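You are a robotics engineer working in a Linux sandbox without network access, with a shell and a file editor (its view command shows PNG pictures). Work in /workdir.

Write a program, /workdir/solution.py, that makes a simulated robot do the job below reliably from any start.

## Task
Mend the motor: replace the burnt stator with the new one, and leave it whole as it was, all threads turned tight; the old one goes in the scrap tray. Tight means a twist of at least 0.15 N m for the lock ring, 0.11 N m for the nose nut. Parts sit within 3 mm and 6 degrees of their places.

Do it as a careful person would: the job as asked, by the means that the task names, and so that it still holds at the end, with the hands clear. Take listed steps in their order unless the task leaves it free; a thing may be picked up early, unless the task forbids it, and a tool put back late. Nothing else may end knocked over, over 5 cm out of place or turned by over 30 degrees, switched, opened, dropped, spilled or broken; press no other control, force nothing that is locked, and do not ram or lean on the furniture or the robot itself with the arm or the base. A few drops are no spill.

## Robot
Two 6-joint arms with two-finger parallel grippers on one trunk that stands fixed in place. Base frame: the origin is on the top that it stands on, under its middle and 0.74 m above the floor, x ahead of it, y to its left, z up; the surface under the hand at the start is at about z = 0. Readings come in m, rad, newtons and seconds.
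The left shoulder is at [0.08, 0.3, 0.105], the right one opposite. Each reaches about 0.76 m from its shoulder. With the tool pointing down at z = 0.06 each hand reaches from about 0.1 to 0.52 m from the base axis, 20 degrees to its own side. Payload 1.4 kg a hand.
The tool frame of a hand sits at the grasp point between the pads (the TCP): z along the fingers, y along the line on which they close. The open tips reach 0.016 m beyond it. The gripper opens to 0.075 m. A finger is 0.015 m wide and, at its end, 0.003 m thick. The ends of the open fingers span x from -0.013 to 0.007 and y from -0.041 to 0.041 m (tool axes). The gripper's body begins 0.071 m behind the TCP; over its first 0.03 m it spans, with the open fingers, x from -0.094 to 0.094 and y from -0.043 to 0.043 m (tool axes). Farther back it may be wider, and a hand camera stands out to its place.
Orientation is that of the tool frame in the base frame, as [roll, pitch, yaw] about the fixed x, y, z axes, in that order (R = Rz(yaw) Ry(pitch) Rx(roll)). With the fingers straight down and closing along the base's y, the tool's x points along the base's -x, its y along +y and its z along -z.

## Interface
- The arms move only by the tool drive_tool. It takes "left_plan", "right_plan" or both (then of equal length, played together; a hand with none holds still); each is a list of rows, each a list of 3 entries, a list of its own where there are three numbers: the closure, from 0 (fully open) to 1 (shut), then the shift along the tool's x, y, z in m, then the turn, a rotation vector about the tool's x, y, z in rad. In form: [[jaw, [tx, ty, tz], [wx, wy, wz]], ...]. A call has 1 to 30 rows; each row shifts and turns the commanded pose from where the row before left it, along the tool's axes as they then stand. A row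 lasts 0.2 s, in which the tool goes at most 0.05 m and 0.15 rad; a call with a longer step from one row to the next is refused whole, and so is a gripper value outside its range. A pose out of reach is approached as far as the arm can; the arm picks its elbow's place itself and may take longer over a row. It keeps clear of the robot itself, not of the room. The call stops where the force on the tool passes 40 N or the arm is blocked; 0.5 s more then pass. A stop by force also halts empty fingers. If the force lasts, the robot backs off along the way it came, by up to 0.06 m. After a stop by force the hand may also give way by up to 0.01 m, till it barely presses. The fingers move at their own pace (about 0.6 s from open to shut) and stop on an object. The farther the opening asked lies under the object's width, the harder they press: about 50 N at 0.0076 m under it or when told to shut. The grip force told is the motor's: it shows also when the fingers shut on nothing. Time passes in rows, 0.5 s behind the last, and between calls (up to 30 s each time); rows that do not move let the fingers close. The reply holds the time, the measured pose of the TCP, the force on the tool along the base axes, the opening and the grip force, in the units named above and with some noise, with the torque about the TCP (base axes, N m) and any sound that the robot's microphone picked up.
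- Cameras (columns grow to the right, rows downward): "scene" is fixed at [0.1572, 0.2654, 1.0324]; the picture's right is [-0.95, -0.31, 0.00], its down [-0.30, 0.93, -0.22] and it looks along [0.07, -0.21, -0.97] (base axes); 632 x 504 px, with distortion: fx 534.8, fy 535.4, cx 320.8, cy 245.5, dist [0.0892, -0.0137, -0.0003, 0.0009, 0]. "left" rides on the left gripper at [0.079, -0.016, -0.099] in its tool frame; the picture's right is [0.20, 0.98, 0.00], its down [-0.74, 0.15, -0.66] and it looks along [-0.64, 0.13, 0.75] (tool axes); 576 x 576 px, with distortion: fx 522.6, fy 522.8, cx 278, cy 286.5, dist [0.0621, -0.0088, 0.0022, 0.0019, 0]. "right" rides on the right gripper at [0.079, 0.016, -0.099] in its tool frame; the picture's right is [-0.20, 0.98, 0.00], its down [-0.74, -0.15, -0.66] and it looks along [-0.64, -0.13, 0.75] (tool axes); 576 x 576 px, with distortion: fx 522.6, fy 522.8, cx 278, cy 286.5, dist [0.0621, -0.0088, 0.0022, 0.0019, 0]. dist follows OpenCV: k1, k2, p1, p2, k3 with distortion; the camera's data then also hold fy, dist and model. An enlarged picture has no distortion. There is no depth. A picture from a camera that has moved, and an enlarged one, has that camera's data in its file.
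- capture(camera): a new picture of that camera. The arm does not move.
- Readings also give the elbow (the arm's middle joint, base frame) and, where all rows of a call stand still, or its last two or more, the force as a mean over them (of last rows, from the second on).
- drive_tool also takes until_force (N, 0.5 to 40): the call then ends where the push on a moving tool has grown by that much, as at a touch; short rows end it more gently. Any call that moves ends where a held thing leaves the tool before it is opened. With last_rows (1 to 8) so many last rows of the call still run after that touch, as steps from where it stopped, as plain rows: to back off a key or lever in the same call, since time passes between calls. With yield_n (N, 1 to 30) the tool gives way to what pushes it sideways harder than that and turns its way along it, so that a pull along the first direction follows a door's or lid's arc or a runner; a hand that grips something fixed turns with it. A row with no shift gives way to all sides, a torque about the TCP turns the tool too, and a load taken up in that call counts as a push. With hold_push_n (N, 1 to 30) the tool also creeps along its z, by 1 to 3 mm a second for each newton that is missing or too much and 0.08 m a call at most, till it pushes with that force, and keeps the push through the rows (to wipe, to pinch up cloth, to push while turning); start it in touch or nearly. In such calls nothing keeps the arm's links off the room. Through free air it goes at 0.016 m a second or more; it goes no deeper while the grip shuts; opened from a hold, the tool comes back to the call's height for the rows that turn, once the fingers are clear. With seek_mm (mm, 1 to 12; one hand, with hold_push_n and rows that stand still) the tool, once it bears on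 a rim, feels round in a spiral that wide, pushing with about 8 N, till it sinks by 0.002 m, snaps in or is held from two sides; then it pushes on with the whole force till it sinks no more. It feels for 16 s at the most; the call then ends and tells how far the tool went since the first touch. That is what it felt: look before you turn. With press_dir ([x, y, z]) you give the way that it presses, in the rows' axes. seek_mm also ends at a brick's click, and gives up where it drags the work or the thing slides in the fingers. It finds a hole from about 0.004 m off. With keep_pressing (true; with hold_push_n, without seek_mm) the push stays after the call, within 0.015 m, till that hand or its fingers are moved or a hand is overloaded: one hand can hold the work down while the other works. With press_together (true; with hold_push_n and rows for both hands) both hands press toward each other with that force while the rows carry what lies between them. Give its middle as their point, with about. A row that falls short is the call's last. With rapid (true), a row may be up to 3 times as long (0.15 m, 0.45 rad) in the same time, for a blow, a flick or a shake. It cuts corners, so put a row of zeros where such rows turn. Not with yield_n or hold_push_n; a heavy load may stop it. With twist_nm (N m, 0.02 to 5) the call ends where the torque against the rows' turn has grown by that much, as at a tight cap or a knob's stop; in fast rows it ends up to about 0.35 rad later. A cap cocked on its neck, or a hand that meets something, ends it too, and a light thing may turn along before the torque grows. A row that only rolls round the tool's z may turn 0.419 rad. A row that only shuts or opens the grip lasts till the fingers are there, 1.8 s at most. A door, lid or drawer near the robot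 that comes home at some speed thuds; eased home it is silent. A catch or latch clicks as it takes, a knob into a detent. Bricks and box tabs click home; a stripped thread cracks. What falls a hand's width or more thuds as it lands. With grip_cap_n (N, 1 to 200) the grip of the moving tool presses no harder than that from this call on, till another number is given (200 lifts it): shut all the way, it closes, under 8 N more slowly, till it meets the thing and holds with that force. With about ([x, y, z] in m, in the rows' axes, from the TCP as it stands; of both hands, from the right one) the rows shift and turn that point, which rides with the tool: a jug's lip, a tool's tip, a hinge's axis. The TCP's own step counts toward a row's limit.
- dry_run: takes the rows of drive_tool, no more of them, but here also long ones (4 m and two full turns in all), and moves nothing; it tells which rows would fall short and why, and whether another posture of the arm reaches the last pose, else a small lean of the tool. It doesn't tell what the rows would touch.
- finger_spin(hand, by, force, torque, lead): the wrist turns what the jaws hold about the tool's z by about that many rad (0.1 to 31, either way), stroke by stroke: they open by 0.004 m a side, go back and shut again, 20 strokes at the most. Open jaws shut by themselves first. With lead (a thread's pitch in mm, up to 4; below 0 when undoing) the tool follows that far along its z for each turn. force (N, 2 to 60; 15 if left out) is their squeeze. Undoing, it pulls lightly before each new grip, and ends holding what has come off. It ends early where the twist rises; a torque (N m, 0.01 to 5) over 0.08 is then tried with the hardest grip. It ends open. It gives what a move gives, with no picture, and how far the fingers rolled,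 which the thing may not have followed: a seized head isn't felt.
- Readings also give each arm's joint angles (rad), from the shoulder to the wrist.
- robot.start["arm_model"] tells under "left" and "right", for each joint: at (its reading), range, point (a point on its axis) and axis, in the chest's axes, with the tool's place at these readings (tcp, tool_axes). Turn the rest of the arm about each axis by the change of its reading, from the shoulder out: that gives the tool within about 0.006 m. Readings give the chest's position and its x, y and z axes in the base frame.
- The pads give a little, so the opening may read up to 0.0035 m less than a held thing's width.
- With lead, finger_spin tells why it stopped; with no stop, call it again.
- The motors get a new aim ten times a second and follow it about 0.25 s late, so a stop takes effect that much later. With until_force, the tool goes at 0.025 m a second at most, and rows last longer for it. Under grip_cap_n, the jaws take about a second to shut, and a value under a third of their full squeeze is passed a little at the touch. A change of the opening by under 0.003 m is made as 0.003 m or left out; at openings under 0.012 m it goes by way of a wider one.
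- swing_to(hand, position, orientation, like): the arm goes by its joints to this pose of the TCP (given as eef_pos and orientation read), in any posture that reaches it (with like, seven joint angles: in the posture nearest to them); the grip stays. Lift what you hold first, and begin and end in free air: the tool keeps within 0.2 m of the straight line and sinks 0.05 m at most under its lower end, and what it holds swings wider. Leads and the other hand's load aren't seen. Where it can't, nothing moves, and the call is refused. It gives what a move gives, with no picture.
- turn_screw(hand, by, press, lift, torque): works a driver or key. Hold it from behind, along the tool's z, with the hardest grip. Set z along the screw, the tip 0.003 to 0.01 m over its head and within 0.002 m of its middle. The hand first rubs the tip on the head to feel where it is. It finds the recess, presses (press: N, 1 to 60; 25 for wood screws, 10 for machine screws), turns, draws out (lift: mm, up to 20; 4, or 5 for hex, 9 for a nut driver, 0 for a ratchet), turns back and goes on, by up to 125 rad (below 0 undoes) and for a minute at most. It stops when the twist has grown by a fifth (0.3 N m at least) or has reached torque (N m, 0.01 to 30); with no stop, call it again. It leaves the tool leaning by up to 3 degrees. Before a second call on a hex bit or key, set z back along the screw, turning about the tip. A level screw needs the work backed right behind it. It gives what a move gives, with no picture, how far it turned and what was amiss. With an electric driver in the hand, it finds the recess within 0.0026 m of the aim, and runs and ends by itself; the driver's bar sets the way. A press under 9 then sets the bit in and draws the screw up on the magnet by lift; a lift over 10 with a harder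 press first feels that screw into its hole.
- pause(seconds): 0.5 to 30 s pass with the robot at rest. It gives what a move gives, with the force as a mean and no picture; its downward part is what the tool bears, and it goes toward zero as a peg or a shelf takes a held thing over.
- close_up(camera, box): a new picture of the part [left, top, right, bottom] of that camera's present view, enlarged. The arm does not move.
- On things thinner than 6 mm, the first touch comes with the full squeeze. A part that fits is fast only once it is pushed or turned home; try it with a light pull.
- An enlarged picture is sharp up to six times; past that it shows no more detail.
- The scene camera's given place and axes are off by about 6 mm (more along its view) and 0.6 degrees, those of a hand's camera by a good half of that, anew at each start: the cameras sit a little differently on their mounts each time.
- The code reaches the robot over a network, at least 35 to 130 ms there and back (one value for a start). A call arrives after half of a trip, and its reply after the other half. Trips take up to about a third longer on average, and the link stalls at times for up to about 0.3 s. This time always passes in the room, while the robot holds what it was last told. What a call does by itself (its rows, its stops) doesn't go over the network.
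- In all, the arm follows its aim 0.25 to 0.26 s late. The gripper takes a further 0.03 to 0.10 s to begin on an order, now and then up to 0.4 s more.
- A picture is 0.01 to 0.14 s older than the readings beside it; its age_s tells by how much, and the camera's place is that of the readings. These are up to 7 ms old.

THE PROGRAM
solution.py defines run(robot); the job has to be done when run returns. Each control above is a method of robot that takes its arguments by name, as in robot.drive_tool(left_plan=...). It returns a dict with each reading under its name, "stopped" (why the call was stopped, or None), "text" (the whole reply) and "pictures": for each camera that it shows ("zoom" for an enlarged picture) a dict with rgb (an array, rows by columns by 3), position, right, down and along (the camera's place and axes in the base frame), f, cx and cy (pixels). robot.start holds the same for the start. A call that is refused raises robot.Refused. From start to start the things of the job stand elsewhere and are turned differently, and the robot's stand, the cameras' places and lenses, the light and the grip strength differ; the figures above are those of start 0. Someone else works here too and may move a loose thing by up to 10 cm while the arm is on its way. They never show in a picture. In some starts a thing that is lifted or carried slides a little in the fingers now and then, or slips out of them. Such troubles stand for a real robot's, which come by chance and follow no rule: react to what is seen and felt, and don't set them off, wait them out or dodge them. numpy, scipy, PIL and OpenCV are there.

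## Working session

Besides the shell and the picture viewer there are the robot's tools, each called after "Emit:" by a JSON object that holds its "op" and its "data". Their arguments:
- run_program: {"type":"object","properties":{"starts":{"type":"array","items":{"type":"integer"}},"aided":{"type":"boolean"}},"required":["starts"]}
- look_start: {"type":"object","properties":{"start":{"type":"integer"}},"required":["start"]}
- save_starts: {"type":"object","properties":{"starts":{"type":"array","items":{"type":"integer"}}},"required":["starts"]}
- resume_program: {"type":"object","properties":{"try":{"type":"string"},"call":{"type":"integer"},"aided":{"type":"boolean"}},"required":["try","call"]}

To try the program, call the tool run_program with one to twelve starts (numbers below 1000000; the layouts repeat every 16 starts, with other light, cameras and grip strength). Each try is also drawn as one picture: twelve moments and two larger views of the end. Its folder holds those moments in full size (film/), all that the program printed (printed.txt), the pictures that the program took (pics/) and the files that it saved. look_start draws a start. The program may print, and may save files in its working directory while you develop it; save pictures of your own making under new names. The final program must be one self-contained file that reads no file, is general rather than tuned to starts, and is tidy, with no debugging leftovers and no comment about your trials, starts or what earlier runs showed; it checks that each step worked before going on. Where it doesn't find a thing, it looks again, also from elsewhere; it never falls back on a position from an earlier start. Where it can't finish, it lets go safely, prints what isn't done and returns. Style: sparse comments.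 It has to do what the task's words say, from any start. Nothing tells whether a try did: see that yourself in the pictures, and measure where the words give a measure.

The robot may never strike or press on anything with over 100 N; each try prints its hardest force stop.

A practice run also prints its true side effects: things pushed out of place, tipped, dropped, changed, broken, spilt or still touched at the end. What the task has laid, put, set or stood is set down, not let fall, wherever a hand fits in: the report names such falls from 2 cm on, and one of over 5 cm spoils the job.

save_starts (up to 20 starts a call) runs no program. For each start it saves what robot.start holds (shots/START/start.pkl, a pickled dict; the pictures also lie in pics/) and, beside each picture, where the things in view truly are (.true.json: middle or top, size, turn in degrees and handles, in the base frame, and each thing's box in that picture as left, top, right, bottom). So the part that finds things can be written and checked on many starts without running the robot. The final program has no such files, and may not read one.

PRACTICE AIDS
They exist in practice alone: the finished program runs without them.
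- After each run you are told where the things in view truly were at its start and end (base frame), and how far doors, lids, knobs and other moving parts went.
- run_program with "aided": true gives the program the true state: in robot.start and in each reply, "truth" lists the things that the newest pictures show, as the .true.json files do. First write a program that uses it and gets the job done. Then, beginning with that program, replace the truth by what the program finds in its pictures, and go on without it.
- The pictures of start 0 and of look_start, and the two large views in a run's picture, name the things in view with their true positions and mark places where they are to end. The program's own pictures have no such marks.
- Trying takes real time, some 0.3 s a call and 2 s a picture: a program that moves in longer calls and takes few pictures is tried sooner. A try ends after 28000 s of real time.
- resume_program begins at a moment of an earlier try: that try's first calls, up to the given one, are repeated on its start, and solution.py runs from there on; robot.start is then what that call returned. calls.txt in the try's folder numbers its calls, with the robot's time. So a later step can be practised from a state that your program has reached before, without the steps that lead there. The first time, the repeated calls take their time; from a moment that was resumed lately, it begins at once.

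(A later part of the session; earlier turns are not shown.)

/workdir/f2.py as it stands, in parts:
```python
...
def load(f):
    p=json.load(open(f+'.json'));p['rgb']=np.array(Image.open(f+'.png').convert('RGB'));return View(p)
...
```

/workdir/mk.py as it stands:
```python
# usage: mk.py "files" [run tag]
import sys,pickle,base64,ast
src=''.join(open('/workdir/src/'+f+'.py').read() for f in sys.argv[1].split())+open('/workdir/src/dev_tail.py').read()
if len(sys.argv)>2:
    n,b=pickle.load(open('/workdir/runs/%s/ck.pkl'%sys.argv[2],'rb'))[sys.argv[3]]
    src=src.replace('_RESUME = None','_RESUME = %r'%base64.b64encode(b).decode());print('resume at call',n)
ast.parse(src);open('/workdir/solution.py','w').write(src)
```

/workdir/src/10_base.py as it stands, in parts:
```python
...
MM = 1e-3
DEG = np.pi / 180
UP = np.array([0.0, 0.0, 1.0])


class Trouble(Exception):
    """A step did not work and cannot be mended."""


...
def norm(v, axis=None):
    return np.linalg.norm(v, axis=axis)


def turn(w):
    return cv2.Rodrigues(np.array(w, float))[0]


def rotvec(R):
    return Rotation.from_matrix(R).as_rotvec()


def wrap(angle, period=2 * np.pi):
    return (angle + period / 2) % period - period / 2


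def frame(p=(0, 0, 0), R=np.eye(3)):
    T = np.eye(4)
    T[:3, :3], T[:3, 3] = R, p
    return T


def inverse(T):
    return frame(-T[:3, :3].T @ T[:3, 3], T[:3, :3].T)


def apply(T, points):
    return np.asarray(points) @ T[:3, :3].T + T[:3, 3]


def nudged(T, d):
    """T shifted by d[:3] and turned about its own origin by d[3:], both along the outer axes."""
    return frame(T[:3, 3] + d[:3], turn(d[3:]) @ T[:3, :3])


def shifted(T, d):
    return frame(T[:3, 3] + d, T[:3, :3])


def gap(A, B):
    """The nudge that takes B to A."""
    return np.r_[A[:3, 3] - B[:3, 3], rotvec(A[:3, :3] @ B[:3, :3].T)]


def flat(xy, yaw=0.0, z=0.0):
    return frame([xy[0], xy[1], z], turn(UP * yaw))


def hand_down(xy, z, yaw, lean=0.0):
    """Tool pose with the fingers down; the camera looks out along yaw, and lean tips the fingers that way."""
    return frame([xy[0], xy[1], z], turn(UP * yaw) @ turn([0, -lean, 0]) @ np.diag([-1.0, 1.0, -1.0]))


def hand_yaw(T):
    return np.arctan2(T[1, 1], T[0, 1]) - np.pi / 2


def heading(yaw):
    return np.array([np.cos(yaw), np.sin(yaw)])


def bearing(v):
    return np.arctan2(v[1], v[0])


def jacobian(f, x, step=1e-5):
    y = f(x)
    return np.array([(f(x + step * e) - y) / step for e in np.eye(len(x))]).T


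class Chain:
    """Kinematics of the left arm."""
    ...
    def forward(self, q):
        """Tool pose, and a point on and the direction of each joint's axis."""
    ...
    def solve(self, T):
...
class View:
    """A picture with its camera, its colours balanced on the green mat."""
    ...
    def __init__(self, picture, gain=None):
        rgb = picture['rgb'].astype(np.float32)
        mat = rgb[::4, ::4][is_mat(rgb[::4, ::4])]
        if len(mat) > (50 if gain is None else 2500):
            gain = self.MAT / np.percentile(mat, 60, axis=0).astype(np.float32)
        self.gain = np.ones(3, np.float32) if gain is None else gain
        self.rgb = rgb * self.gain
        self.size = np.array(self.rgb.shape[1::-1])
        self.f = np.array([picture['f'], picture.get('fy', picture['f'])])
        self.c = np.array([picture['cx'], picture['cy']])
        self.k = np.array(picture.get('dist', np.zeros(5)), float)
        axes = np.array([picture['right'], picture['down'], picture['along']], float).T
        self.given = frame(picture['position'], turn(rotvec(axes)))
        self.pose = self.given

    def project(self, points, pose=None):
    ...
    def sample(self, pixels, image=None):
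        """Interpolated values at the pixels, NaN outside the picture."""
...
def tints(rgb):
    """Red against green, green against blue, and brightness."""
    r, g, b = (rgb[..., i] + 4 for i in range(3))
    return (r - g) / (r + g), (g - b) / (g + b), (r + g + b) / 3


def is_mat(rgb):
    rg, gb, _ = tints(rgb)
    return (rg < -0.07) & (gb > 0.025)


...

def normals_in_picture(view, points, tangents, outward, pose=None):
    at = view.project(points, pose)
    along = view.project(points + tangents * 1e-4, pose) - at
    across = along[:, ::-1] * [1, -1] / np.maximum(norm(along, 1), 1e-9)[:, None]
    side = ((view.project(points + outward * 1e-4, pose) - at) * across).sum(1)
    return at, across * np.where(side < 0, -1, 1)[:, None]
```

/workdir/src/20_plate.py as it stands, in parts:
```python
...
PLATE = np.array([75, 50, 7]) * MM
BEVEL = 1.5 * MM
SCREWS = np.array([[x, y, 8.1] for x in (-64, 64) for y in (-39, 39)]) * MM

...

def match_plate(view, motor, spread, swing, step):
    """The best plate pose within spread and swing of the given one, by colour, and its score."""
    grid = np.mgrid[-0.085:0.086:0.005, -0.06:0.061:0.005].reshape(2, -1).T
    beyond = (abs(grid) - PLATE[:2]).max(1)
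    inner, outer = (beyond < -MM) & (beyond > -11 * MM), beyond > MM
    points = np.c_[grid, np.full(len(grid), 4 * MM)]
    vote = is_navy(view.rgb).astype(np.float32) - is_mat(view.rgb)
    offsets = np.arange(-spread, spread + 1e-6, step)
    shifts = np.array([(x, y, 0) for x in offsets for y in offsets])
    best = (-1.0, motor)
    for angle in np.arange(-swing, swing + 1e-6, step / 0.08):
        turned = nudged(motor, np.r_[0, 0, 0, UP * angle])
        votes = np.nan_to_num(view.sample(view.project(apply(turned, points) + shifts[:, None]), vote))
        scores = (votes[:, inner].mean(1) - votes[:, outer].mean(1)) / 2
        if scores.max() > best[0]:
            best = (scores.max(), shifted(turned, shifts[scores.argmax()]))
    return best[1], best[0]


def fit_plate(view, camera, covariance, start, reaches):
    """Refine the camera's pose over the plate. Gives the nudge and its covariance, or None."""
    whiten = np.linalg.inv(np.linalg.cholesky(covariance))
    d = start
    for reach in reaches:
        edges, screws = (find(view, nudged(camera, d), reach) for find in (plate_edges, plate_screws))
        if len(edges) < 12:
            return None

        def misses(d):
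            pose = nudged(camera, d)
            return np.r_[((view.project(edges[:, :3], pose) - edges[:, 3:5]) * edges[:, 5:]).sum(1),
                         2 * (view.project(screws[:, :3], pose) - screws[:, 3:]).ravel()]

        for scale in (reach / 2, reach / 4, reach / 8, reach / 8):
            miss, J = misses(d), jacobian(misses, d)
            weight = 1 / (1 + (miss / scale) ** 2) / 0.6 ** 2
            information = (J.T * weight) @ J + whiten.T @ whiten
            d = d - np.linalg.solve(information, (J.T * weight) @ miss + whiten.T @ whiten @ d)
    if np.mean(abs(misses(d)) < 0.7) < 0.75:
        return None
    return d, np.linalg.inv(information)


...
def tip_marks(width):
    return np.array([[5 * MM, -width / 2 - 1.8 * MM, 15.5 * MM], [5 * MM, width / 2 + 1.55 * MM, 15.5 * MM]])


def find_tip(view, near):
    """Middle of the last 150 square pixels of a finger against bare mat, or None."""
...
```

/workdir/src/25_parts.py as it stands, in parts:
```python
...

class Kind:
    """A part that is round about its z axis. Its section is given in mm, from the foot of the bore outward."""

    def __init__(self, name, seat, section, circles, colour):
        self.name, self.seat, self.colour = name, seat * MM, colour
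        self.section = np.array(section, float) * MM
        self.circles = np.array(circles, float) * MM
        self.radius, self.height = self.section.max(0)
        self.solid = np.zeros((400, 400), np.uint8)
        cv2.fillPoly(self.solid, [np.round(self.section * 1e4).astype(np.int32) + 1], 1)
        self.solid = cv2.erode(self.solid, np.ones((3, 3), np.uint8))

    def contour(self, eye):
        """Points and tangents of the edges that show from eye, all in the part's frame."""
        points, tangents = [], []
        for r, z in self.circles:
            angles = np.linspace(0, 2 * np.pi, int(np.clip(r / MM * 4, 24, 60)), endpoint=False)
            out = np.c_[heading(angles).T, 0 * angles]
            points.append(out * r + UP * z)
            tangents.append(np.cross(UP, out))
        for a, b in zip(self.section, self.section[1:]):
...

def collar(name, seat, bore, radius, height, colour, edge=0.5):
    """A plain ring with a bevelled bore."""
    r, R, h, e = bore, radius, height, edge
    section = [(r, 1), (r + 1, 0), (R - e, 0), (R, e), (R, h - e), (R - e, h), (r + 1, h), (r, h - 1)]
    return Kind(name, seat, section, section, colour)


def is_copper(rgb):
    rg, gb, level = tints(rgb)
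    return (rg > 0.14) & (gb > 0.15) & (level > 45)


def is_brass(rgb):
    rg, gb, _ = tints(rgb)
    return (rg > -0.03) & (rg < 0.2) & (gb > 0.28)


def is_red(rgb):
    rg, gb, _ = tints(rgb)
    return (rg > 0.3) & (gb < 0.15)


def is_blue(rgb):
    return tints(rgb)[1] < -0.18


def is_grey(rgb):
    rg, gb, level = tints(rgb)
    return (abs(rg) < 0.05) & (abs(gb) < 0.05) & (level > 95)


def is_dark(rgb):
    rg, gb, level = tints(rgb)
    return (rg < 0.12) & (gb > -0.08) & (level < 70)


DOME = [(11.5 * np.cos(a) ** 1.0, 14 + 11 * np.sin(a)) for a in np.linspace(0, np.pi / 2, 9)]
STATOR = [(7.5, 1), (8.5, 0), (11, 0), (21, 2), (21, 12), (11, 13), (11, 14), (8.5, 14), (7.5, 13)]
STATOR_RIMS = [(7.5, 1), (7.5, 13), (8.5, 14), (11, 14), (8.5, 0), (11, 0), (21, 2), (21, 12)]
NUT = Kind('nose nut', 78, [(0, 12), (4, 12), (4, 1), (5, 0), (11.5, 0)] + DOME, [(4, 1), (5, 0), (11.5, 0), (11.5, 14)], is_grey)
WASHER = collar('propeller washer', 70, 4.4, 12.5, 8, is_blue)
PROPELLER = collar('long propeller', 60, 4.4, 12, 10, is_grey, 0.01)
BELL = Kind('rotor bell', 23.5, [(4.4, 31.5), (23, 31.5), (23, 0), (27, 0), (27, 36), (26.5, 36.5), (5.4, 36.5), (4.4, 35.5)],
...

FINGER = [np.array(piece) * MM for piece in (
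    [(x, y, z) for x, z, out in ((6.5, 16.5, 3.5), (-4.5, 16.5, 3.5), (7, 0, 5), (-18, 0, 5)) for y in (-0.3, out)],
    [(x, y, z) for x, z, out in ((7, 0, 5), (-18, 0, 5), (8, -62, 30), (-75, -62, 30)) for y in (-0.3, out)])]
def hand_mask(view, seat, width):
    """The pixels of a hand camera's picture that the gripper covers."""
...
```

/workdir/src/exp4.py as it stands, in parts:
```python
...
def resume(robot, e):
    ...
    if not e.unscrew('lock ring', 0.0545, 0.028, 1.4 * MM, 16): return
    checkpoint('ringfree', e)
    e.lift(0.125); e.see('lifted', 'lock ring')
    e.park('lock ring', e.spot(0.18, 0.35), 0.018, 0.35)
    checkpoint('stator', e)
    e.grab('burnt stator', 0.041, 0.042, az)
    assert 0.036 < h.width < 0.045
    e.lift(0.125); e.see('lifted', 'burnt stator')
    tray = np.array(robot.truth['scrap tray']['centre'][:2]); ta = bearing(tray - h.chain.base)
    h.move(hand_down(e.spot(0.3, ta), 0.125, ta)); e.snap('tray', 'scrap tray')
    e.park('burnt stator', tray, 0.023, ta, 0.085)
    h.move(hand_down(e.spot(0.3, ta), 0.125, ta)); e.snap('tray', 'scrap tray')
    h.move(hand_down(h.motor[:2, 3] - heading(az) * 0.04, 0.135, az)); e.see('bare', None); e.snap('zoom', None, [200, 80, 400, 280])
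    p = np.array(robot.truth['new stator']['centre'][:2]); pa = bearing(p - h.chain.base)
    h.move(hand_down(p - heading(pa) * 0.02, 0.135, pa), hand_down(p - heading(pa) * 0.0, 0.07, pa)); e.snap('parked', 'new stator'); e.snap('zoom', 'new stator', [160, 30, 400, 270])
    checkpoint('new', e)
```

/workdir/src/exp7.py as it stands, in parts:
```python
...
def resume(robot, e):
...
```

```bash
cd /workdir && cp -r src src_v1 && python3 - <<'EOF'
import re
p='src/10_base.py';s=open(p).read()
s=s.replace('''class Trouble(Exception):
    """A step did not work and cannot be mended."""
''','''class Mishap(Exception):
    """A step went wrong and may be tried again."""


class Trouble(Exception):
    """The job cannot go on."""
''')
s=s.replace('''UP = np.array([0.0, 0.0, 1.0])
''','''X, Y, UP = np.eye(3)
DOWN = np.diag([-1.0, 1.0, -1.0])
''')
s=s.replace("turn([0, -lean, 0]) @ np.diag([-1.0, 1.0, -1.0]))","turn(Y * -lean) @ DOWN)")
s=s.replace('''def jacobian(''','''def beyond(points, half, radius=0.0):
    """Distance of points outside a rounded rectangle about the origin, below zero inside it."""
    d = abs(points[..., :2]) - half
    return norm(np.maximum(d, 0), -1) + np.minimum(d.max(-1), 0) - radius


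def jacobian(''')
s=s.replace('''        self.given = frame(picture['position'], turn(rotvec(axes)))
        self.pose = self.given
''','''        self.pose = self.given = frame(picture['position'], turn(rotvec(axes)))
        self.hidden = np.zeros(self.rgb.shape[:2], bool)
''')
s=s.replace('''def normals_in_picture(''','''def is_copper(rgb):
    rg, gb, level = tints(rgb)
    return (rg > 0.14) & (gb > 0.15) & (level > 45)


def is_brass(rgb):
    rg, gb, _ = tints(rgb)
    return (rg > -0.03) & (rg < 0.2) & (gb > 0.28)


def is_red(rgb):
    rg, gb, _ = tints(rgb)
    return (rg > 0.3) & (gb < 0.15)


def is_blue(rgb):
    return tints(rgb)[1] < -0.2


def is_grey(rgb):
    rg, gb, level = tints(rgb)
    return (abs(rg) < 0.05) & (abs(gb) < 0.055) & (level > 85)


def is_dark(rgb):
    rg, gb, level = tints(rgb)
    return (rg < 0.12) & (gb > -0.08) & (level < 70)


def paper_or_mat(rgb):
    rg, gb, level = tints(rgb)
    return 1.0 * ((abs(rg) < 0.04) & (gb > 0) & (level > 130)) - is_mat(rgb)


def normals_in_picture(''')
s+='''

# ---------------------------------------------------------------- things as patches of colour on the table

CELL = 2 * MM


def cells(reach):
    steps = np.arange(-round(reach / CELL), round(reach / CELL) + 1) * CELL
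    return np.stack(np.meshgrid(steps, steps, 0, indexing='ij'), -1)[:, :, 0]


def laid_flat(views, colour, points):
    """For a grid of points: the share of the views that show the colour there, and whether any shows the place."""
    hits, seen = np.zeros((2, *points.shape[:2]), np.float32)
    for view in views:
        pixels = np.clip(view.project(points), -9, 9999).astype(np.float32)
        hits += cv2.remap(np.float32(colour(view.rgb) * ~view.hidden), pixels, None, cv2.INTER_LINEAR)
        seen += cv2.remap(np.float32(~view.hidden), pixels, None, cv2.INTER_LINEAR)
    return hits / np.maximum(seen, 1), np.minimum(seen, 1)


class Patch:
    """A rounded rectangle of one colour at some height, with other colours round it."""

    def __init__(self, colour, level, half, radius=0.0, blur=0.0, least=0.3, open_back=False):
        self.colour, self.level, self.least = colour, level, least
        self.half, self.radius, self.blur, self.open_back = np.array(half, float), radius, blur, open_back
        self.span = norm(self.half) + radius + blur + 12 * MM

    def find(self, views, centre, reach, yaws=(0.0,), floor=0.0, count=1):
        """Up to count poses within reach of centre, the best match first."""
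        grid = cells(reach + self.span) + np.r_[centre, floor + self.level]
        hits, seen = laid_flat(views, self.colour, grid)
        scores = []
        for yaw in yaws:
            local = cells(self.span) @ turn(UP * yaw)
            out = beyond(local, self.half, self.radius)
            around = (out > self.blur) & (out < self.blur + 12 * MM) & ~(self.open_back & (local[..., 1] > self.half[1]))
            inner, outer = ([cv2.filter2D(image, -1, np.float32(zone / zone.sum())) for image in (hits, seen)]
                            for zone in (out < 0, around))
            scores.append(inner[0] / np.maximum(inner[1], 0.6) - outer[0] / np.maximum(outer[1], 0.3))
        best = np.max(scores, 0) * (norm(grid[..., :2] - centre, 2) <= reach)
        found = []
        while len(found) < count and best.max() > self.least:
            at = np.unravel_index(best.argmax(), best.shape)
            found.append(flat(grid[at], yaws[np.argmax([score[at] for score in scores])], floor))
            best[norm(grid - grid[at], 2) < self.span] = 0
        return found


HALF_TURN = np.arange(0, 180, 4) * DEG
LEAFLET = Patch(paper_or_mat, 0.0, (0.21, 0.012), least=0.9, open_back=True)
'''
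open(p,'w').write(s)

p='src/20_plate.py';s=open(p).read()
a=s.index('def match_plate');b=s.index('def fit_plate')
s=s[:a]+s[b:]
s=s.replace("BEVEL = 1.5 * MM\n","PLATE_PATCH = Patch(is_navy, 4 * MM, PLATE[:2], least=0.35)\nBEVEL = 1.5 * MM\n")
open(p,'w').write(s)

p='src/25_parts.py';s=open(p).read()
a=s.index('class Kind:');b=s.index('        self.solid = np.zeros')
s=s[:a]+'''class Kind:
    """A part that is round about its z axis. Its section is given in mm, from the foot of the bore outward."""
    turns = 0
    two_way = False

    def __init__(self, name, colour, section, circles, seat, mouth=88, tips=1.2):
        self.name, self.colour = name, colour
        self.section, self.circles = np.array(section, float) * MM, np.array(circles, float) * MM
        self.radius, self.height = self.section.max(0)
        # Heights of its foot when it is home and when its bore meets the shaft, and of the fingertips over its foot.
        self.seat, self.mouth, self.tips = seat * MM, mouth * MM, tips * MM
        self.patch = Patch(colour, 0.6 * self.height, (0, 0), self.radius, 0.4 * self.height, 0.15)
'''+s[b:]
a=s.index('def collar');b=s.index('FINGER = [')
s=s[:a]+'''def collar(name, colour, bore, radius, height, **fit):
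    section = [(bore, 0.6), (bore + 0.6, 0), (radius, 0), (radius, height), (bore + 0.6, height), (bore, height - 0.6)]
    kind = Kind(name, colour, section, section, **fit)
    kind.two_way = True
    return kind


def stator(name, colour):
    section = [(7.2, 0.6), (7.8, 0), (11, 0), (20.8, 1.8), (20.8, 12), (11, 13.4), (11, 14), (7.8, 14), (7.2, 13.4)]
    kind = Kind(name, colour, section, section, seat=22, mouth=46, tips=1.5)
    kind.two_way = True
    return kind


DOME = [(11.5, 13.5), (11, 16.5), (9.8, 19), (8, 21.4), (5.8, 23.3), (3, 24.6), (0, 25)]
CAN = [(4.2, 31.5), (23, 31.5), (23, 0), (27, 0), (27, 32), (27, 35.8), (4.8, 36.3), (4.2, 35.7)]
NUT = Kind('nose nut', is_grey, [(0, 12), (4, 12), (4, 0), (11.5, 0)] + DOME, [(4, 0), (11.5, 0), DOME[0]], seat=78, tips=2)
WASHER = collar('propeller washer', is_blue, 4.2, 12.5, 7.8, seat=69.6)
PROPELLER = collar('propeller', is_grey, 4.2, 12, 9, seat=60)
BELL = Kind('rotor bell', is_dark, CAN, CAN, seat=23, mouth=56.5, tips=10)
SPACER = collar('brass spacer', is_brass, 4.2, 8, 8.7, seat=45.6)
RING = collar('lock ring', is_red, 7.2, 14, 8.7, seat=36, mouth=46, tips=1.5)
OLD, NEW = stator('burnt stator', is_dark), stator('new stator', is_copper)
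PROPELLER.patch = Patch(is_grey, 5 * MM, (0.11, 0), 9 * MM, 5 * MM)
NUT.turns, NUT.twist = 6, 0.11
RING.turns, RING.twist = 3, 0.15
PITCH = 1.25 * MM
SHAFT_TIP = 88 * MM
TRAY = Patch(is_red, 18 * MM, (0.056, 0.036), 8 * MM, 4 * MM, 0.5)

'''+s[b:]
open(p,'w').write(s)
EOF
cat > src/30_hand.py <<'EOF'


# ---------------------------------------------------------------- the left hand

OPEN = 75 * MM
TIP = 16 * MM
CRUISE = 0.135


def tool_pose(reply):
    return frame(reply['left_eef_pos'], Rotation.from_euler('xyz', reply['left_orientation']).as_matrix())


def grip_pose(xy, z, yaw, lean):
    """Tool pose with the fingertips' lowest corner at height z and the upright through xy between the pads."""
    x = MM + 7 * MM * np.clip(lean, -0.45, 0.45)
    corner = 6 * MM if lean > 0 else -4 * MM
    T = hand_down((0, 0), 0, yaw, lean)
    return shifted(T, np.r_[xy, z + (corner - x) * np.sin(lean)] - apply(T, [x, 0, TIP]))


def backed(T, rise):
    """T drawn back along the fingers until it is higher by rise."""
    return shifted(T, T[:3, 2] * rise / T[2, 2])


class Hand:
    """Drives the left hand in true coordinates.

    A Kalman filter learns from the pictures how the true pose differs from the readings: joint offsets, sag,
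    the camera's seat, and a local rest that fades as the hand travels. It holds the motor's place too.
    """
    OFFSET, SAG, SEAT, MOTOR = slice(0, 6), slice(6, 9), slice(9, 15), slice(15, 18)
    LOCAL, SHIFT = slice(18, 24), slice(24, 27)
    SPREAD = np.r_[[0.035] * 5, 0.05, [0.03] * 3, [3 * MM] * 3, [0.006] * 3, 0.03, 0.03, 0.1,
                   [0.8 * MM] * 3, [0.002] * 3, [6 * MM] * 3]
    PLAY = 0.002
    LAG = np.array([2 * MM] * 3 + [0.012] * 3)

    def __init__(self, robot):
        self.robot = robot
        self.chain = Chain(robot.start)
        self.state = np.zeros(len(self.SPREAD))
        # Joint offsets mostly turn the tool: in the middle of the workspace their shift is trimmed away.
        middle, points, axes = self.chain.forward(self.chain.solve(hand_down((0.3, 0.2), 0.08, -0.4)))
        mix = np.eye(len(self.SPREAD))
        mix[self.SHIFT, self.OFFSET] = -np.cross(axes, middle[:3, 3] - points).T
        self.cov = mix @ np.diag(self.SPREAD ** 2) @ mix.T
        self.gain = None
        self.read = self.aim = tool_pose(robot.start)
        self.swivel = robot.start['left_joint angles'][0]
        self.mount = inverse(self.read) @ View(robot.start['pictures']['left']).given
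        self.jaw = 0.0
        self.held = self.hold = None
        self.take(robot.start)

    def take(self, reply):
        before, self.read = self.read, tool_pose(reply)
        self.q = np.array(reply['left_joint angles'])[Chain.JOINTS]
        self.swivel = np.clip(self.swivel, self.q[0] - self.PLAY, self.q[0] + self.PLAY)
        self.width, self.twist = reply['left_grip_width'], reply['left_torque'][2]
        moved = gap(self.read, before)
        keep = np.ones(len(self.state))
        keep[self.LOCAL] = np.exp(-(norm(moved[:3]) + 0.1 * norm(moved[3:])) / 0.15)
        self.state *= keep
        self.cov = self.cov * np.outer(keep, keep) + np.diag((1 - keep ** 2) * self.SPREAD ** 2)
        return reply

    def corrected(self, read, q, state, play=0.0):
        ideal, points, _ = self.chain.forward(q)
        dq = state[self.OFFSET].copy()
        dq[0] += play
        dq[1:4] += state[self.SAG] * (norm(points[4, :2] - points[1:4, :2], 1) - [0.3, 0.25, 0.04])
        bent = self.chain.forward(q + dq)[0] @ inverse(ideal) @ read
        return nudged(shifted(bent, state[self.SHIFT]), state[self.LOCAL])

    @property
    def pose(self):
        return self.corrected(self.read, self.q, self.state, self.swivel - self.q[0])

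    @property
    def motor(self):
        x, y, yaw = self.state[self.MOTOR]
        return flat((x, y), yaw)

    def seat(self, state):
        """The camera's pose in the tool frame."""
        return nudged(self.mount, state[self.SEAT])

    def as_read(self, T):
        """The reading at which the tool truly stands at T."""
        read = T
        for _ in range(2):
            q = self.chain.solve(read)
            if q is None:
                break
            read = read @ inverse(self.corrected(read, q, self.state)) @ T
        return read

    def margin(self, T):
        return self.chain.margin(self.as_read(T))

    def azimuth(self, xy):
        return bearing(xy[:2] - self.chain.base)

    # -- seeing

    def camera(self, view, state):
        return self.corrected(view.given @ inverse(self.mount), view.q, state, view.play) @ self.seat(state)

    def look(self):
        view = View(self.robot.capture(camera='left')['pictures']['left'], self.gain)
        self.gain = view.gain
        view.q, view.play = self.q, self.swivel - self.q[0]
        view.pose = self.camera(view, self.state)
        view.hidden = hand_mask(view, self.seat(self.state), self.width)
        return view

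    def learn_seat(self, view):
        """Update the filter from where the fingertips show."""
        marks = tip_marks(self.width)
        tips = [find_tip(view, at) for at in view.project(marks, self.mount)]
        if any(tip is None for tip in tips):
            return False

        def misses(state):
            return (view.project(marks, self.seat(state)) - tips).ravel()

        state = self.state
        for _ in range(3):
            H = jacobian(misses, state)
            gain = self.cov @ H.T @ np.linalg.inv(H @ self.cov @ H.T + 0.4 ** 2 * np.eye(4))
            state = self.state - gain @ (misses(state) + H @ (self.state - state))
        if abs(misses(state)).max() > 1.5 or norm(state[self.SEAT][:3]) > 14 * MM:
            return False
        self.state, self.cov = state, self.cov - gain @ H @ self.cov
        return True

    def learn_plate(self, view, rough=False):
        """Update the filter from the motor's plate in this picture."""
        def over_plate(state):
            x, y, yaw = state[self.MOTOR]
            return inverse(flat((x, y), yaw)) @ self.camera(view, state)

        camera = over_plate(self.state)
        H = jacobian(lambda state: gap(over_plate(state), camera), self.state)
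        prior = H @ self.cov @ H.T + np.diag([0.15 * MM] * 3 + [0.0005] * 3) ** 2
        if rough:
            x, y, yaw = self.state[self.MOTOR]
            found = PLATE_PATCH.find([view], (x, y), 0.06, yaw + np.arange(-0.2, 0.21, 0.025))
            fit = found and fit_plate(view, camera, prior, gap(inverse(found[0]) @ view.pose, camera), (24, 12, 6, 4))
        else:
            fit = fit_plate(view, camera, prior, np.zeros(6), (12, 6, 4))
        if not fit:
            return False
        gain = self.cov @ H.T @ np.linalg.inv(prior)
        seen, state = nudged(camera, fit[0]), self.state + gain @ fit[0]
        self.state = state + gain @ (gap(seen, over_plate(state)) - (fit[0] - H @ gain @ fit[0]))
        self.cov = self.cov - gain @ (prior - fit[1]) @ gain.T
        view.pose = self.camera(view, self.state)
        return True

    # -- moving

    def rows(self, poses):
        steps = (inverse(a) @ b for a, b in zip(poses, poses[1:]))
        return [[self.jaw, step[:3, 3].round(7).tolist(), rotvec(step[:3, :3]).round(7).tolist()] for step in steps]

    def drive(self, aims, step=0.035, swing=0.148, rest=0, **options):
        """Take the commanded pose through the aims, given as readings. True if the twist asked for ended it."""
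        poses = [self.aim]
        for aim in aims:
            start, d = poses[-1], gap(aim, poses[-1])
            count = int(np.ceil(max(norm(d[:3]) / step, norm(d[3:]) / swing, 1e-3)))
            poses += [nudged(start, d * (i + 1) / count) for i in range(count)]
        poses += poses[-1:] * rest
        for first in range(0, len(poses) - 1, 30):
            part = poses[first:first + 31]
            reply = self.take(self.robot.drive_tool(left_plan=self.rows(part), **options))
            stop, short = reply['stopped'], any('out of reach' in key for key in reply)
            self.aim = self.read if stop or short else part[-1]
            if self.held and not self.grips(self.held):
                self.held = None
                raise Mishap('the part slipped out of the fingers')
            if stop and 'twist_nm' in options and 'torque' in stop:
                return True
            if stop or norm(gap(self.aim, part[-1])[:3]) > 8 * MM:
                raise Mishap(stop or 'out of reach')
        return False

    def eased(self, T):
        """The reading for T, tipped outward if the wrist cannot bend that far."""
        read = self.as_read(T)
        across = np.cross(np.r_[heading(self.azimuth(T[:3, 3])), 0], UP)
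        tipped = (nudged(read, np.r_[0, 0, 0, across * angle]) for angle in np.arange(0, 0.7, 0.04))
        return next((pose for pose in tipped if self.chain.margin(pose) > 0.04), read)

    def move(self, *targets, **options):
        """Go through free air along true poses."""
        self.drive([self.eased(T) for T in targets], **options)
        self.aim = nudged(self.read, np.clip(gap(self.aim, self.read), -self.LAG, self.LAG))

    def shift(self, d, **options):
        """Shift the commanded pose, and tell how far the tool has risen."""
        before = self.pose[2, 3]
        self.drive([shifted(self.aim, d)], **options)
        return self.pose[2, 3] - before

    def come_down(self, target, heights):
        """Descend on a true pose in stages; each takes out the error that the joints' friction has left."""
        for height in heights:
            error = gap(shifted(target, UP * height), self.pose)
            self.drive([nudged(self.aim, error * [1, 1, 1, 0.7, 0.7, 0.7])], step=0.012)

    def stance(self, T):
        """Position, roll against the arm's bearing, and the two tilts of a pose."""
        tilt = np.cross(-UP, T[:3, 2])
        tilt *= np.arcsin(norm(tilt)) / max(norm(tilt), 1e-9)
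        yaw = hand_yaw(turn(-tilt) @ T[:3, :3])
        return np.r_[T[:3, 3], wrap(yaw - self.azimuth(T[:3, 3])), (turn(UP * -yaw) @ tilt)[:2]]

    def route(self, goal):
        """Poses that lead up, across and down to goal. The hand turns only well away from the robot's own posts."""
        base = self.chain.base

        def outward(s, least, az):
            return np.r_[base + max(norm(s[:2] - base), least) * heading(az), s[2:]]

        ends = [self.stance(T) for T in (self.pose, goal)]
        high = [np.r_[s[:2], max(s[2], CRUISE), s[3:]] for s in ends]
        free = [outward(s, 0.19, max(self.azimuth(s), -1.1 if norm(s[:2] - base) < 0.34 else -2)) for s in high]
        keys = [ends[0], high[0], free[0], free[1], high[1], ends[1]]
        poses = []
        for a, b in zip(keys, keys[1:]):
            count = int(np.ceil(max(norm((b - a)[:3]) / 0.033, norm((b - a)[3:]) / 0.135) - 0.03))
            for s in np.linspace(a, b, count + 1)[1:]:
                s = outward(s, 0.19, self.azimuth(s)) if a is free[0] else s
                poses.append(frame(s[:3], turn(UP * (s[3] + self.azimuth(s))) @ turn([s[4], s[5], 0]) @ DOWN))
        return poses[:-1] + [goal]

    def travel(self, goal):
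        self.move(*self.route(goal))

    def can_reach(self, goal):
        """Whether the arm can get to goal, with some room to correct it there."""
        route = self.route(goal)
        route = route[::-(len(route) // 24 + 1)][::-1] + [shifted(goal, d * 4 * MM) for d in (X, Y, -X, -Y)]
        reply = self.robot.dry_run(left_plan=self.rows([self.aim] + [self.eased(T) for T in route]))
        return not any('fall short' in key for key in reply)

    # -- gripping

    def grips(self, kind):
        return -3.5 * MM < self.width - 2 * kind.radius < 1.5 * MM

    def open(self, width):
        self.held, self.jaw = None, float(np.clip(1 - width / OPEN, 0, 1))
        self.drive([self.aim])

    def shut(self, kind, pose, force):
        """Close on a part that stands at pose."""
        self.jaw = 1.0
        self.drive([self.aim], grip_cap_n=force)
        if not self.grips(kind):
            raise Mishap('the fingers missed the ' + kind.name)
        self.held, self.hold = kind, inverse(self.pose) @ pose
        self.hold[1, 3] = 0

    @property
    def lean(self):
        """The lean at which the held part stands upright."""
        return np.arctan2(-self.hold[0, 2], -self.hold[2, 2])

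    @property
    def foot(self):
        return (self.pose @ self.hold)[2, 3]

    def carry_pose(self, xy, z, yaw):
        """Tool pose at which the held part stands upright with its foot at xy and z."""
        T = hand_down((0, 0), 0, yaw, self.lean)
        return shifted(T, np.r_[xy, z] - apply(T, self.hold[:3, 3]))
EOF
```

```text
(no output)
```

```bash
cd /workdir && python3 - <<'EOF'
p='src/25_parts.py';s=open(p).read()
a=s.index('FINGER = [')
s=s[:a]+'''FINGER = np.array([[(6.5, 3.5, 16.5), (7, 5, 0), (8, 30, -62)], [(-4.5, 3.5, 16.5), (-18, 5, 0), (-75, 30, -62)]]) * MM


def hand_mask(view, seat, width):
    """The pixels of a hand camera's picture that the gripper covers."""
    mask = np.zeros(view.size[::-1], np.uint8)
    pieces = [np.array([(x, y, z) for x in (-0.07, 0.012) for y in (-0.05, 0.05) for z in (-0.062, -0.08)])]
    for corners in (FINGER[:, :2].reshape(-1, 3), FINGER[:, 1:].reshape(-1, 3)):
        piece = np.vstack([corners, corners * [1, 0, 1] - Y * 0.3 * MM]) + Y * width / 2
        pieces += [piece, piece * [1, -1, 1]]
    for piece in pieces:
        cv2.fillConvexPoly(mask, cv2.convexHull(view.project(piece, seat).astype(np.int32)), 1)
    return mask > 0


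def hand_points(width):
    """Points on the outside of the gripper, in the tool frame."""
    finger = np.vstack([np.linspace(a, b, 8) for edge in FINGER for a, b in zip(edge, edge[1:])]) + Y * width / 2
    body = np.mgrid[-94:94:13j, -45:45:7j, -71:-70].reshape(3, -1).T
    rail = np.mgrid[-94:115:14j, -80:80:11j, -101:-162:-60].reshape(3, -1).T
    return np.vstack([finger, finger * [1, -1, 1], body * MM, rail * MM])


def lattice(u, v, reach, step=MM):
    """Shifts in the plane of u and v."""
    grid = np.mgrid[-reach:reach + step / 2:step, -reach:reach + step / 2:step].reshape(2, -1).T
    return grid[norm(grid, 1) <= reach * 1.1] @ np.array([u, v])


class Edges:
    """Colour edges of a view, for matching the parts' contours."""
    BINS, FAINT = 12, 0.035

    def __init__(self, view):
        self.view = view
        self.tone = cv2.GaussianBlur(np.log(view.rgb + 25), (0, 0), 0.7)
        gx, gy = (cv2.Sobel(self.tone, cv2.CV_32F, *order) / 8 for order in ((1, 0), (0, 1)))
        xx, yy, xy = (gx * gx).sum(2), (gy * gy).sum(2), (gx * gy).sum(2)
        strength = np.clip(np.sqrt(xx + yy) / self.FAINT - 0.3, 0, 1) * ~view.hidden
        angle = np.arctan2(2 * xy, xx - yy) / 2
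        maps = (strength * (abs(wrap(angle - i * np.pi / self.BINS, np.pi)) < 0.27) for i in range(self.BINS))
        self.maps = np.array([cv2.blur(cv2.dilate(np.float32(m), np.ones((3, 3))), (3, 3)) for m in maps])

    def contour(self, kind, pose):
        points, tangents = kind.contour(apply(inverse(pose), self.view.pose[:3, 3]))
        world, tangents = apply(pose, points), tangents @ pose[:3, :3].T
        at, across = normals_in_picture(self.view, world, tangents, tangents)
        return points, at, across

    def search(self, kind, pose, shifts):
        """The score and the pose of the best shift."""
        view = self.view
        points, _, across = (v[::2] for v in self.contour(kind, pose))
        pixels = view.project(apply(pose, points) + shifts[:, None])
        x, y = np.clip(np.round(pixels), 0, view.size - 1).astype(int).transpose(2, 0, 1)
        shows = view.inside(pixels) & ~view.hidden[y, x]
        bins = np.round(bearing(across.T) / np.pi * self.BINS).astype(int) % self.BINS
        scores = (self.maps[bins, y, x] * shows).sum(1) / np.maximum(shows.sum(1), 0.7 * len(points))
        return scores.max(), shifted(pose, shifts[scores.argmax()])

    def refine(self, kind, pose, spread, axes):
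        """Fit the contour to the edges; spread bounds shift and turn along the axes. Gives match and pose."""
        view, d = self.view, np.zeros(6)
        scale = view.f[0] / norm(pose[:3, 3] - view.pose[:3, 3]) * MM

        def placed(d):
            return nudged(pose, np.r_[axes @ (d * spread)[:3], axes @ (d * spread)[3:]])

        for reach in np.maximum(np.array([1.2, 0.8, 0.5, 0.3, 0.3]) * scale, 1.2):
            points, at, across = self.contour(kind, placed(d))
            steps = np.arange(-int(2 * reach) - 2, int(2 * reach) + 2.1) / 2
            line = at[:, None] + across[:, None] * steps[:, None]
            shows = view.sample(line[:, [0, len(steps) // 2, -1]], view.hidden).sum(1) == 0
            points, at, across, line = points[shows], at[shows], across[shows], line[shows]
            if len(points) < 20:
                return 0.0, pose
            tone = view.sample(line, self.tone)
            slope = norm(tone[:, 2:] - tone[:, :-2], 2)
            left, peak, right = slope[:, :-2], slope[:, 1:-1], slope[:, 2:]
            worth = np.minimum(peak / self.FAINT, 3) * (peak >= left) * (peak > right)
            pick = np.arange(len(points)), (worth * np.exp(-(steps[2:-2] / reach) ** 2)).argmax(1)
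            bend = np.minimum(left + right - 2 * peak, -1e-9)[pick]
            found = at + across * (steps[2:-2][pick[1]] + np.clip((left - right)[pick] / bend / 4, -0.5, 0.5))[:, None]
            sure = np.clip(worth[pick] - 0.3, 0, 1)

            def misses(d):
                return ((view.project(apply(placed(d), points)) - found) * across).sum(1)

            for _ in range(2):
                miss, J = misses(d), jacobian(misses, d, 1e-3)
                weight = sure / (1 + (miss / (0.4 * reach)) ** 2) / (0.4 * scale) ** 2
                d = d - np.linalg.solve((J.T * weight) @ J + np.eye(6), (J.T * weight) @ miss + d)
        close = abs(misses(d)) < max(0.8, 0.2 * scale)
        return (sure * close).sum() / max(len(points), 0.6 * len(shows)), placed(d)

    def fit(self, kind, poses, shifts, spread, axes=np.eye(3)):
        """The match and the pose of the part, near one of the poses."""
        rough = sorted((self.search(kind, pose, shifts) for pose in poses), key=first, reverse=True)
        return max((self.refine(kind, pose, np.array(spread), axes) for _, pose in rough[:3]), key=first)

    def lying(self, kind, spot):
        """The match and the pose of a part that rests near spot: upright, aslant or on its side."""
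        shifts = lattice(X, Y, 25 * MM if kind is PROPELLER else 10 * MM)
        match, pose = self.fit(kind, [shifted(spot, UP * z) for z in (-3 * MM, 0, 3 * MM)], shifts, [3 * MM] * 3 + [0.01] * 3)
        if match > 0.5 or kind is PROPELLER:
            return match, pose
        rounds = [turn(UP * yaw) for yaw in np.arange(0, 360, 20) * DEG]
        others = [frame(spot[:3, 3] + UP * z, R @ turn(Y * tilt)) @ frame(UP * -kind.height / 2)
                  for tilt, z in ((0.3, kind.height / 2 + 0.3 * kind.radius), (np.pi / 2, kind.radius)) for R in rounds]
        other = self.fit(kind, others, shifts, [3 * MM] * 3 + [0.08, 0.08, 0.15])
        return other if other[0] > 1.2 * match else (match, pose)
'''
open(p,'w').write(s)
p='src/10_base.py';s=open(p).read()
s=s.replace('''def turn(w):''','''def first(pair):
    return pair[0]


def turn(w):''')
open(p,'w').write(s)
p='src/30_hand.py';s=open(p).read()
s=s.replace('''        for first in range(0, len(poses) - 1, 30):
            part = poses[first:first + 31]''','''        for index in range(0, len(poses) - 1, 30):
            part = poses[index:index + 31]''')
s=s.replace('''        keys = [ends[0], high[0], free[0], free[1], high[1], ends[1]]
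''','''        close = norm((ends[1] - ends[0])[:2]) < 0.025 and norm((ends[1] - ends[0])[3:]) < 0.1
        keys = ends if close else [ends[0], high[0], free[0], free[1], high[1], ends[1]]
''')
s=s.replace("error * [1, 1, 1, 0.7, 0.7, 0.7])], step=0.012)","error * [1, 1, 1, 0.7, 0.7, 0.7])], step=0.008)")
open(p,'w').write(s)
EOF
cat > src/40_job.py <<'EOF'


# ---------------------------------------------------------------- what stands on the table

LEANS = np.arange(-6, 9) * 0.075
ROLLS = np.arange(-10, 11) * 0.195
LIGHT, FIRM, HARD = 25, 35, 200
TRAY_FLOOR = 4 * MM


def middle(kind, pose):
    return apply(pose, UP * kind.height / 2)


def lowest(kind, pose):
    rise = min(abs(pose[2, 2]), 1.0)
    return pose[2, 3] + (kind.section @ [-np.sqrt(1 - rise ** 2), pose[2, 2]]).min()


def is_upright(pose):
    return pose[2, 2] > np.cos(0.1)


def opening(kind):
    return min(OPEN, 2 * kind.radius + 20 * MM)


class Bench:
    """What is known of the things on the table."""
    MAP = cells(0.32) + [0.22, 0.32, 0]

    def __init__(self, hand):
        self.hand = hand
        self.stack = {kind: kind.seat for kind in (NUT, WASHER, PROPELLER, BELL, SPACER, RING, OLD)}
        self.places = {}
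        self.tray = self.leaflet = None
        self.blades = 0.0
        self.bare = np.zeros(self.MAP.shape[:2], bool)

    @property
    def axis(self):
        return self.hand.motor[:2, 3]

    def solids(self, but=None):
        """Upright prisms: pose, half sides, corner radius and height."""
        motor = self.hand.motor
        solids = [(motor, PLATE[:2], 0, PLATE[2]), (motor, 0, 25.5 * MM, OLD.seat), (motor, 0, 4 * MM, SHAFT_TIP)]
        stacked = {kind: flat(self.axis, self.blades, z) for kind, z in self.stack.items()}
        for kind, pose in {**self.places, **stacked}.items():
            centre = middle(kind, pose)
            prism = (flat(centre, bearing(pose[:2, 0])), *(((0.113, 0), 14 * MM) if kind is PROPELLER else (0, kind.radius)))
            if kind is not but:
                solids.append((*prism, 2 * centre[2] - lowest(kind, pose)))
        return solids

    def in_tray(self, points):
        """How far the points lie inside the tray's rim."""
        return -beyond(apply(inverse(self.tray), points), TRAY.half, TRAY.radius)

    def clearance(self, points, but=None, floor=-1.0):
        """The least distance from the points to anything that rises above floor."""
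        z = points[:, 2]
        gaps = [np.maximum(beyond(apply(inverse(pose), points), half, radius), z - top)
                for pose, half, radius, top in self.solids(but) if top > floor + 4 * MM]
        if self.tray is not None:
            gaps.append(np.maximum(abs(self.in_tray(points) - 3 * MM) - 4 * MM, z - 25 * MM))
        if self.leaflet is not None:
            x, y, _ = apply(inverse(self.leaflet), points).T
            gaps.append(np.maximum(abs(x) - 0.215, 0.342 * z - 0.94 * (y + LEAFLET.half[1])))
        return np.min(gaps, initial=1.0)

    def rests(self, kind, spot, eye):
        """Where a part that shows at this spot of the table may rest: on the mat, in the tray or on the motor."""
        seen, solids = spot[:3, 3] + UP * kind.patch.level, self.solids(kind)
        for floor in sorted({0.0, TRAY_FLOOR} | {top for *_, top in solids if top < SHAFT_TIP}):
            point = seen + (eye - seen) * floor / (eye - seen)[2]
            under = [top for pose, half, radius, top in solids if beyond(apply(inverse(pose), point), half, radius) < 0]
            in_tray = self.tray is not None and self.in_tray(point) > 0
            if max(under + [TRAY_FLOOR * in_tray]) == floor:
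                yield frame([*point[:2], floor], spot[:3, :3])

    def sight(self, kind, view, near, reach):
        """The pose of a loose part, or of the tray, within reach of a place in this view; None if it is not there."""
        if kind is TRAY:
            return next(iter(TRAY.find([view], near, reach, HALF_TURN)), None)
        edges = Edges(view)
        for spot in kind.patch.find([view], near, reach, HALF_TURN if kind is PROPELLER else (0.0,), count=3):
            match, pose = max((edges.lying(kind, rest) for rest in self.rests(kind, spot, view.pose[:3, 3])),
                              key=first, default=(0, None))
            if match > 0.33:
                return self.along_blades([view], pose) if kind is PROPELLER else pose
        return None

    @staticmethod
    def along_blades(views, pose, swing=6):
        """The propeller's pose with its x axis turned onto the blades."""
        yaws = bearing(pose[:2, 0]) + np.arange(-swing, swing + 0.1) * DEG
        found = PROPELLER.patch.find(views, pose[:2, 3], CELL / 4, yaws, pose[2, 3])
        return found[0] if found else pose

    def level_on_shaft(self, kind, view):
        """The height of the part's foot if this view shows it on the shaft, else None."""
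        rises = np.arange(-3 * MM, SHAFT_TIP + MM - kind.seat, MM / 2)
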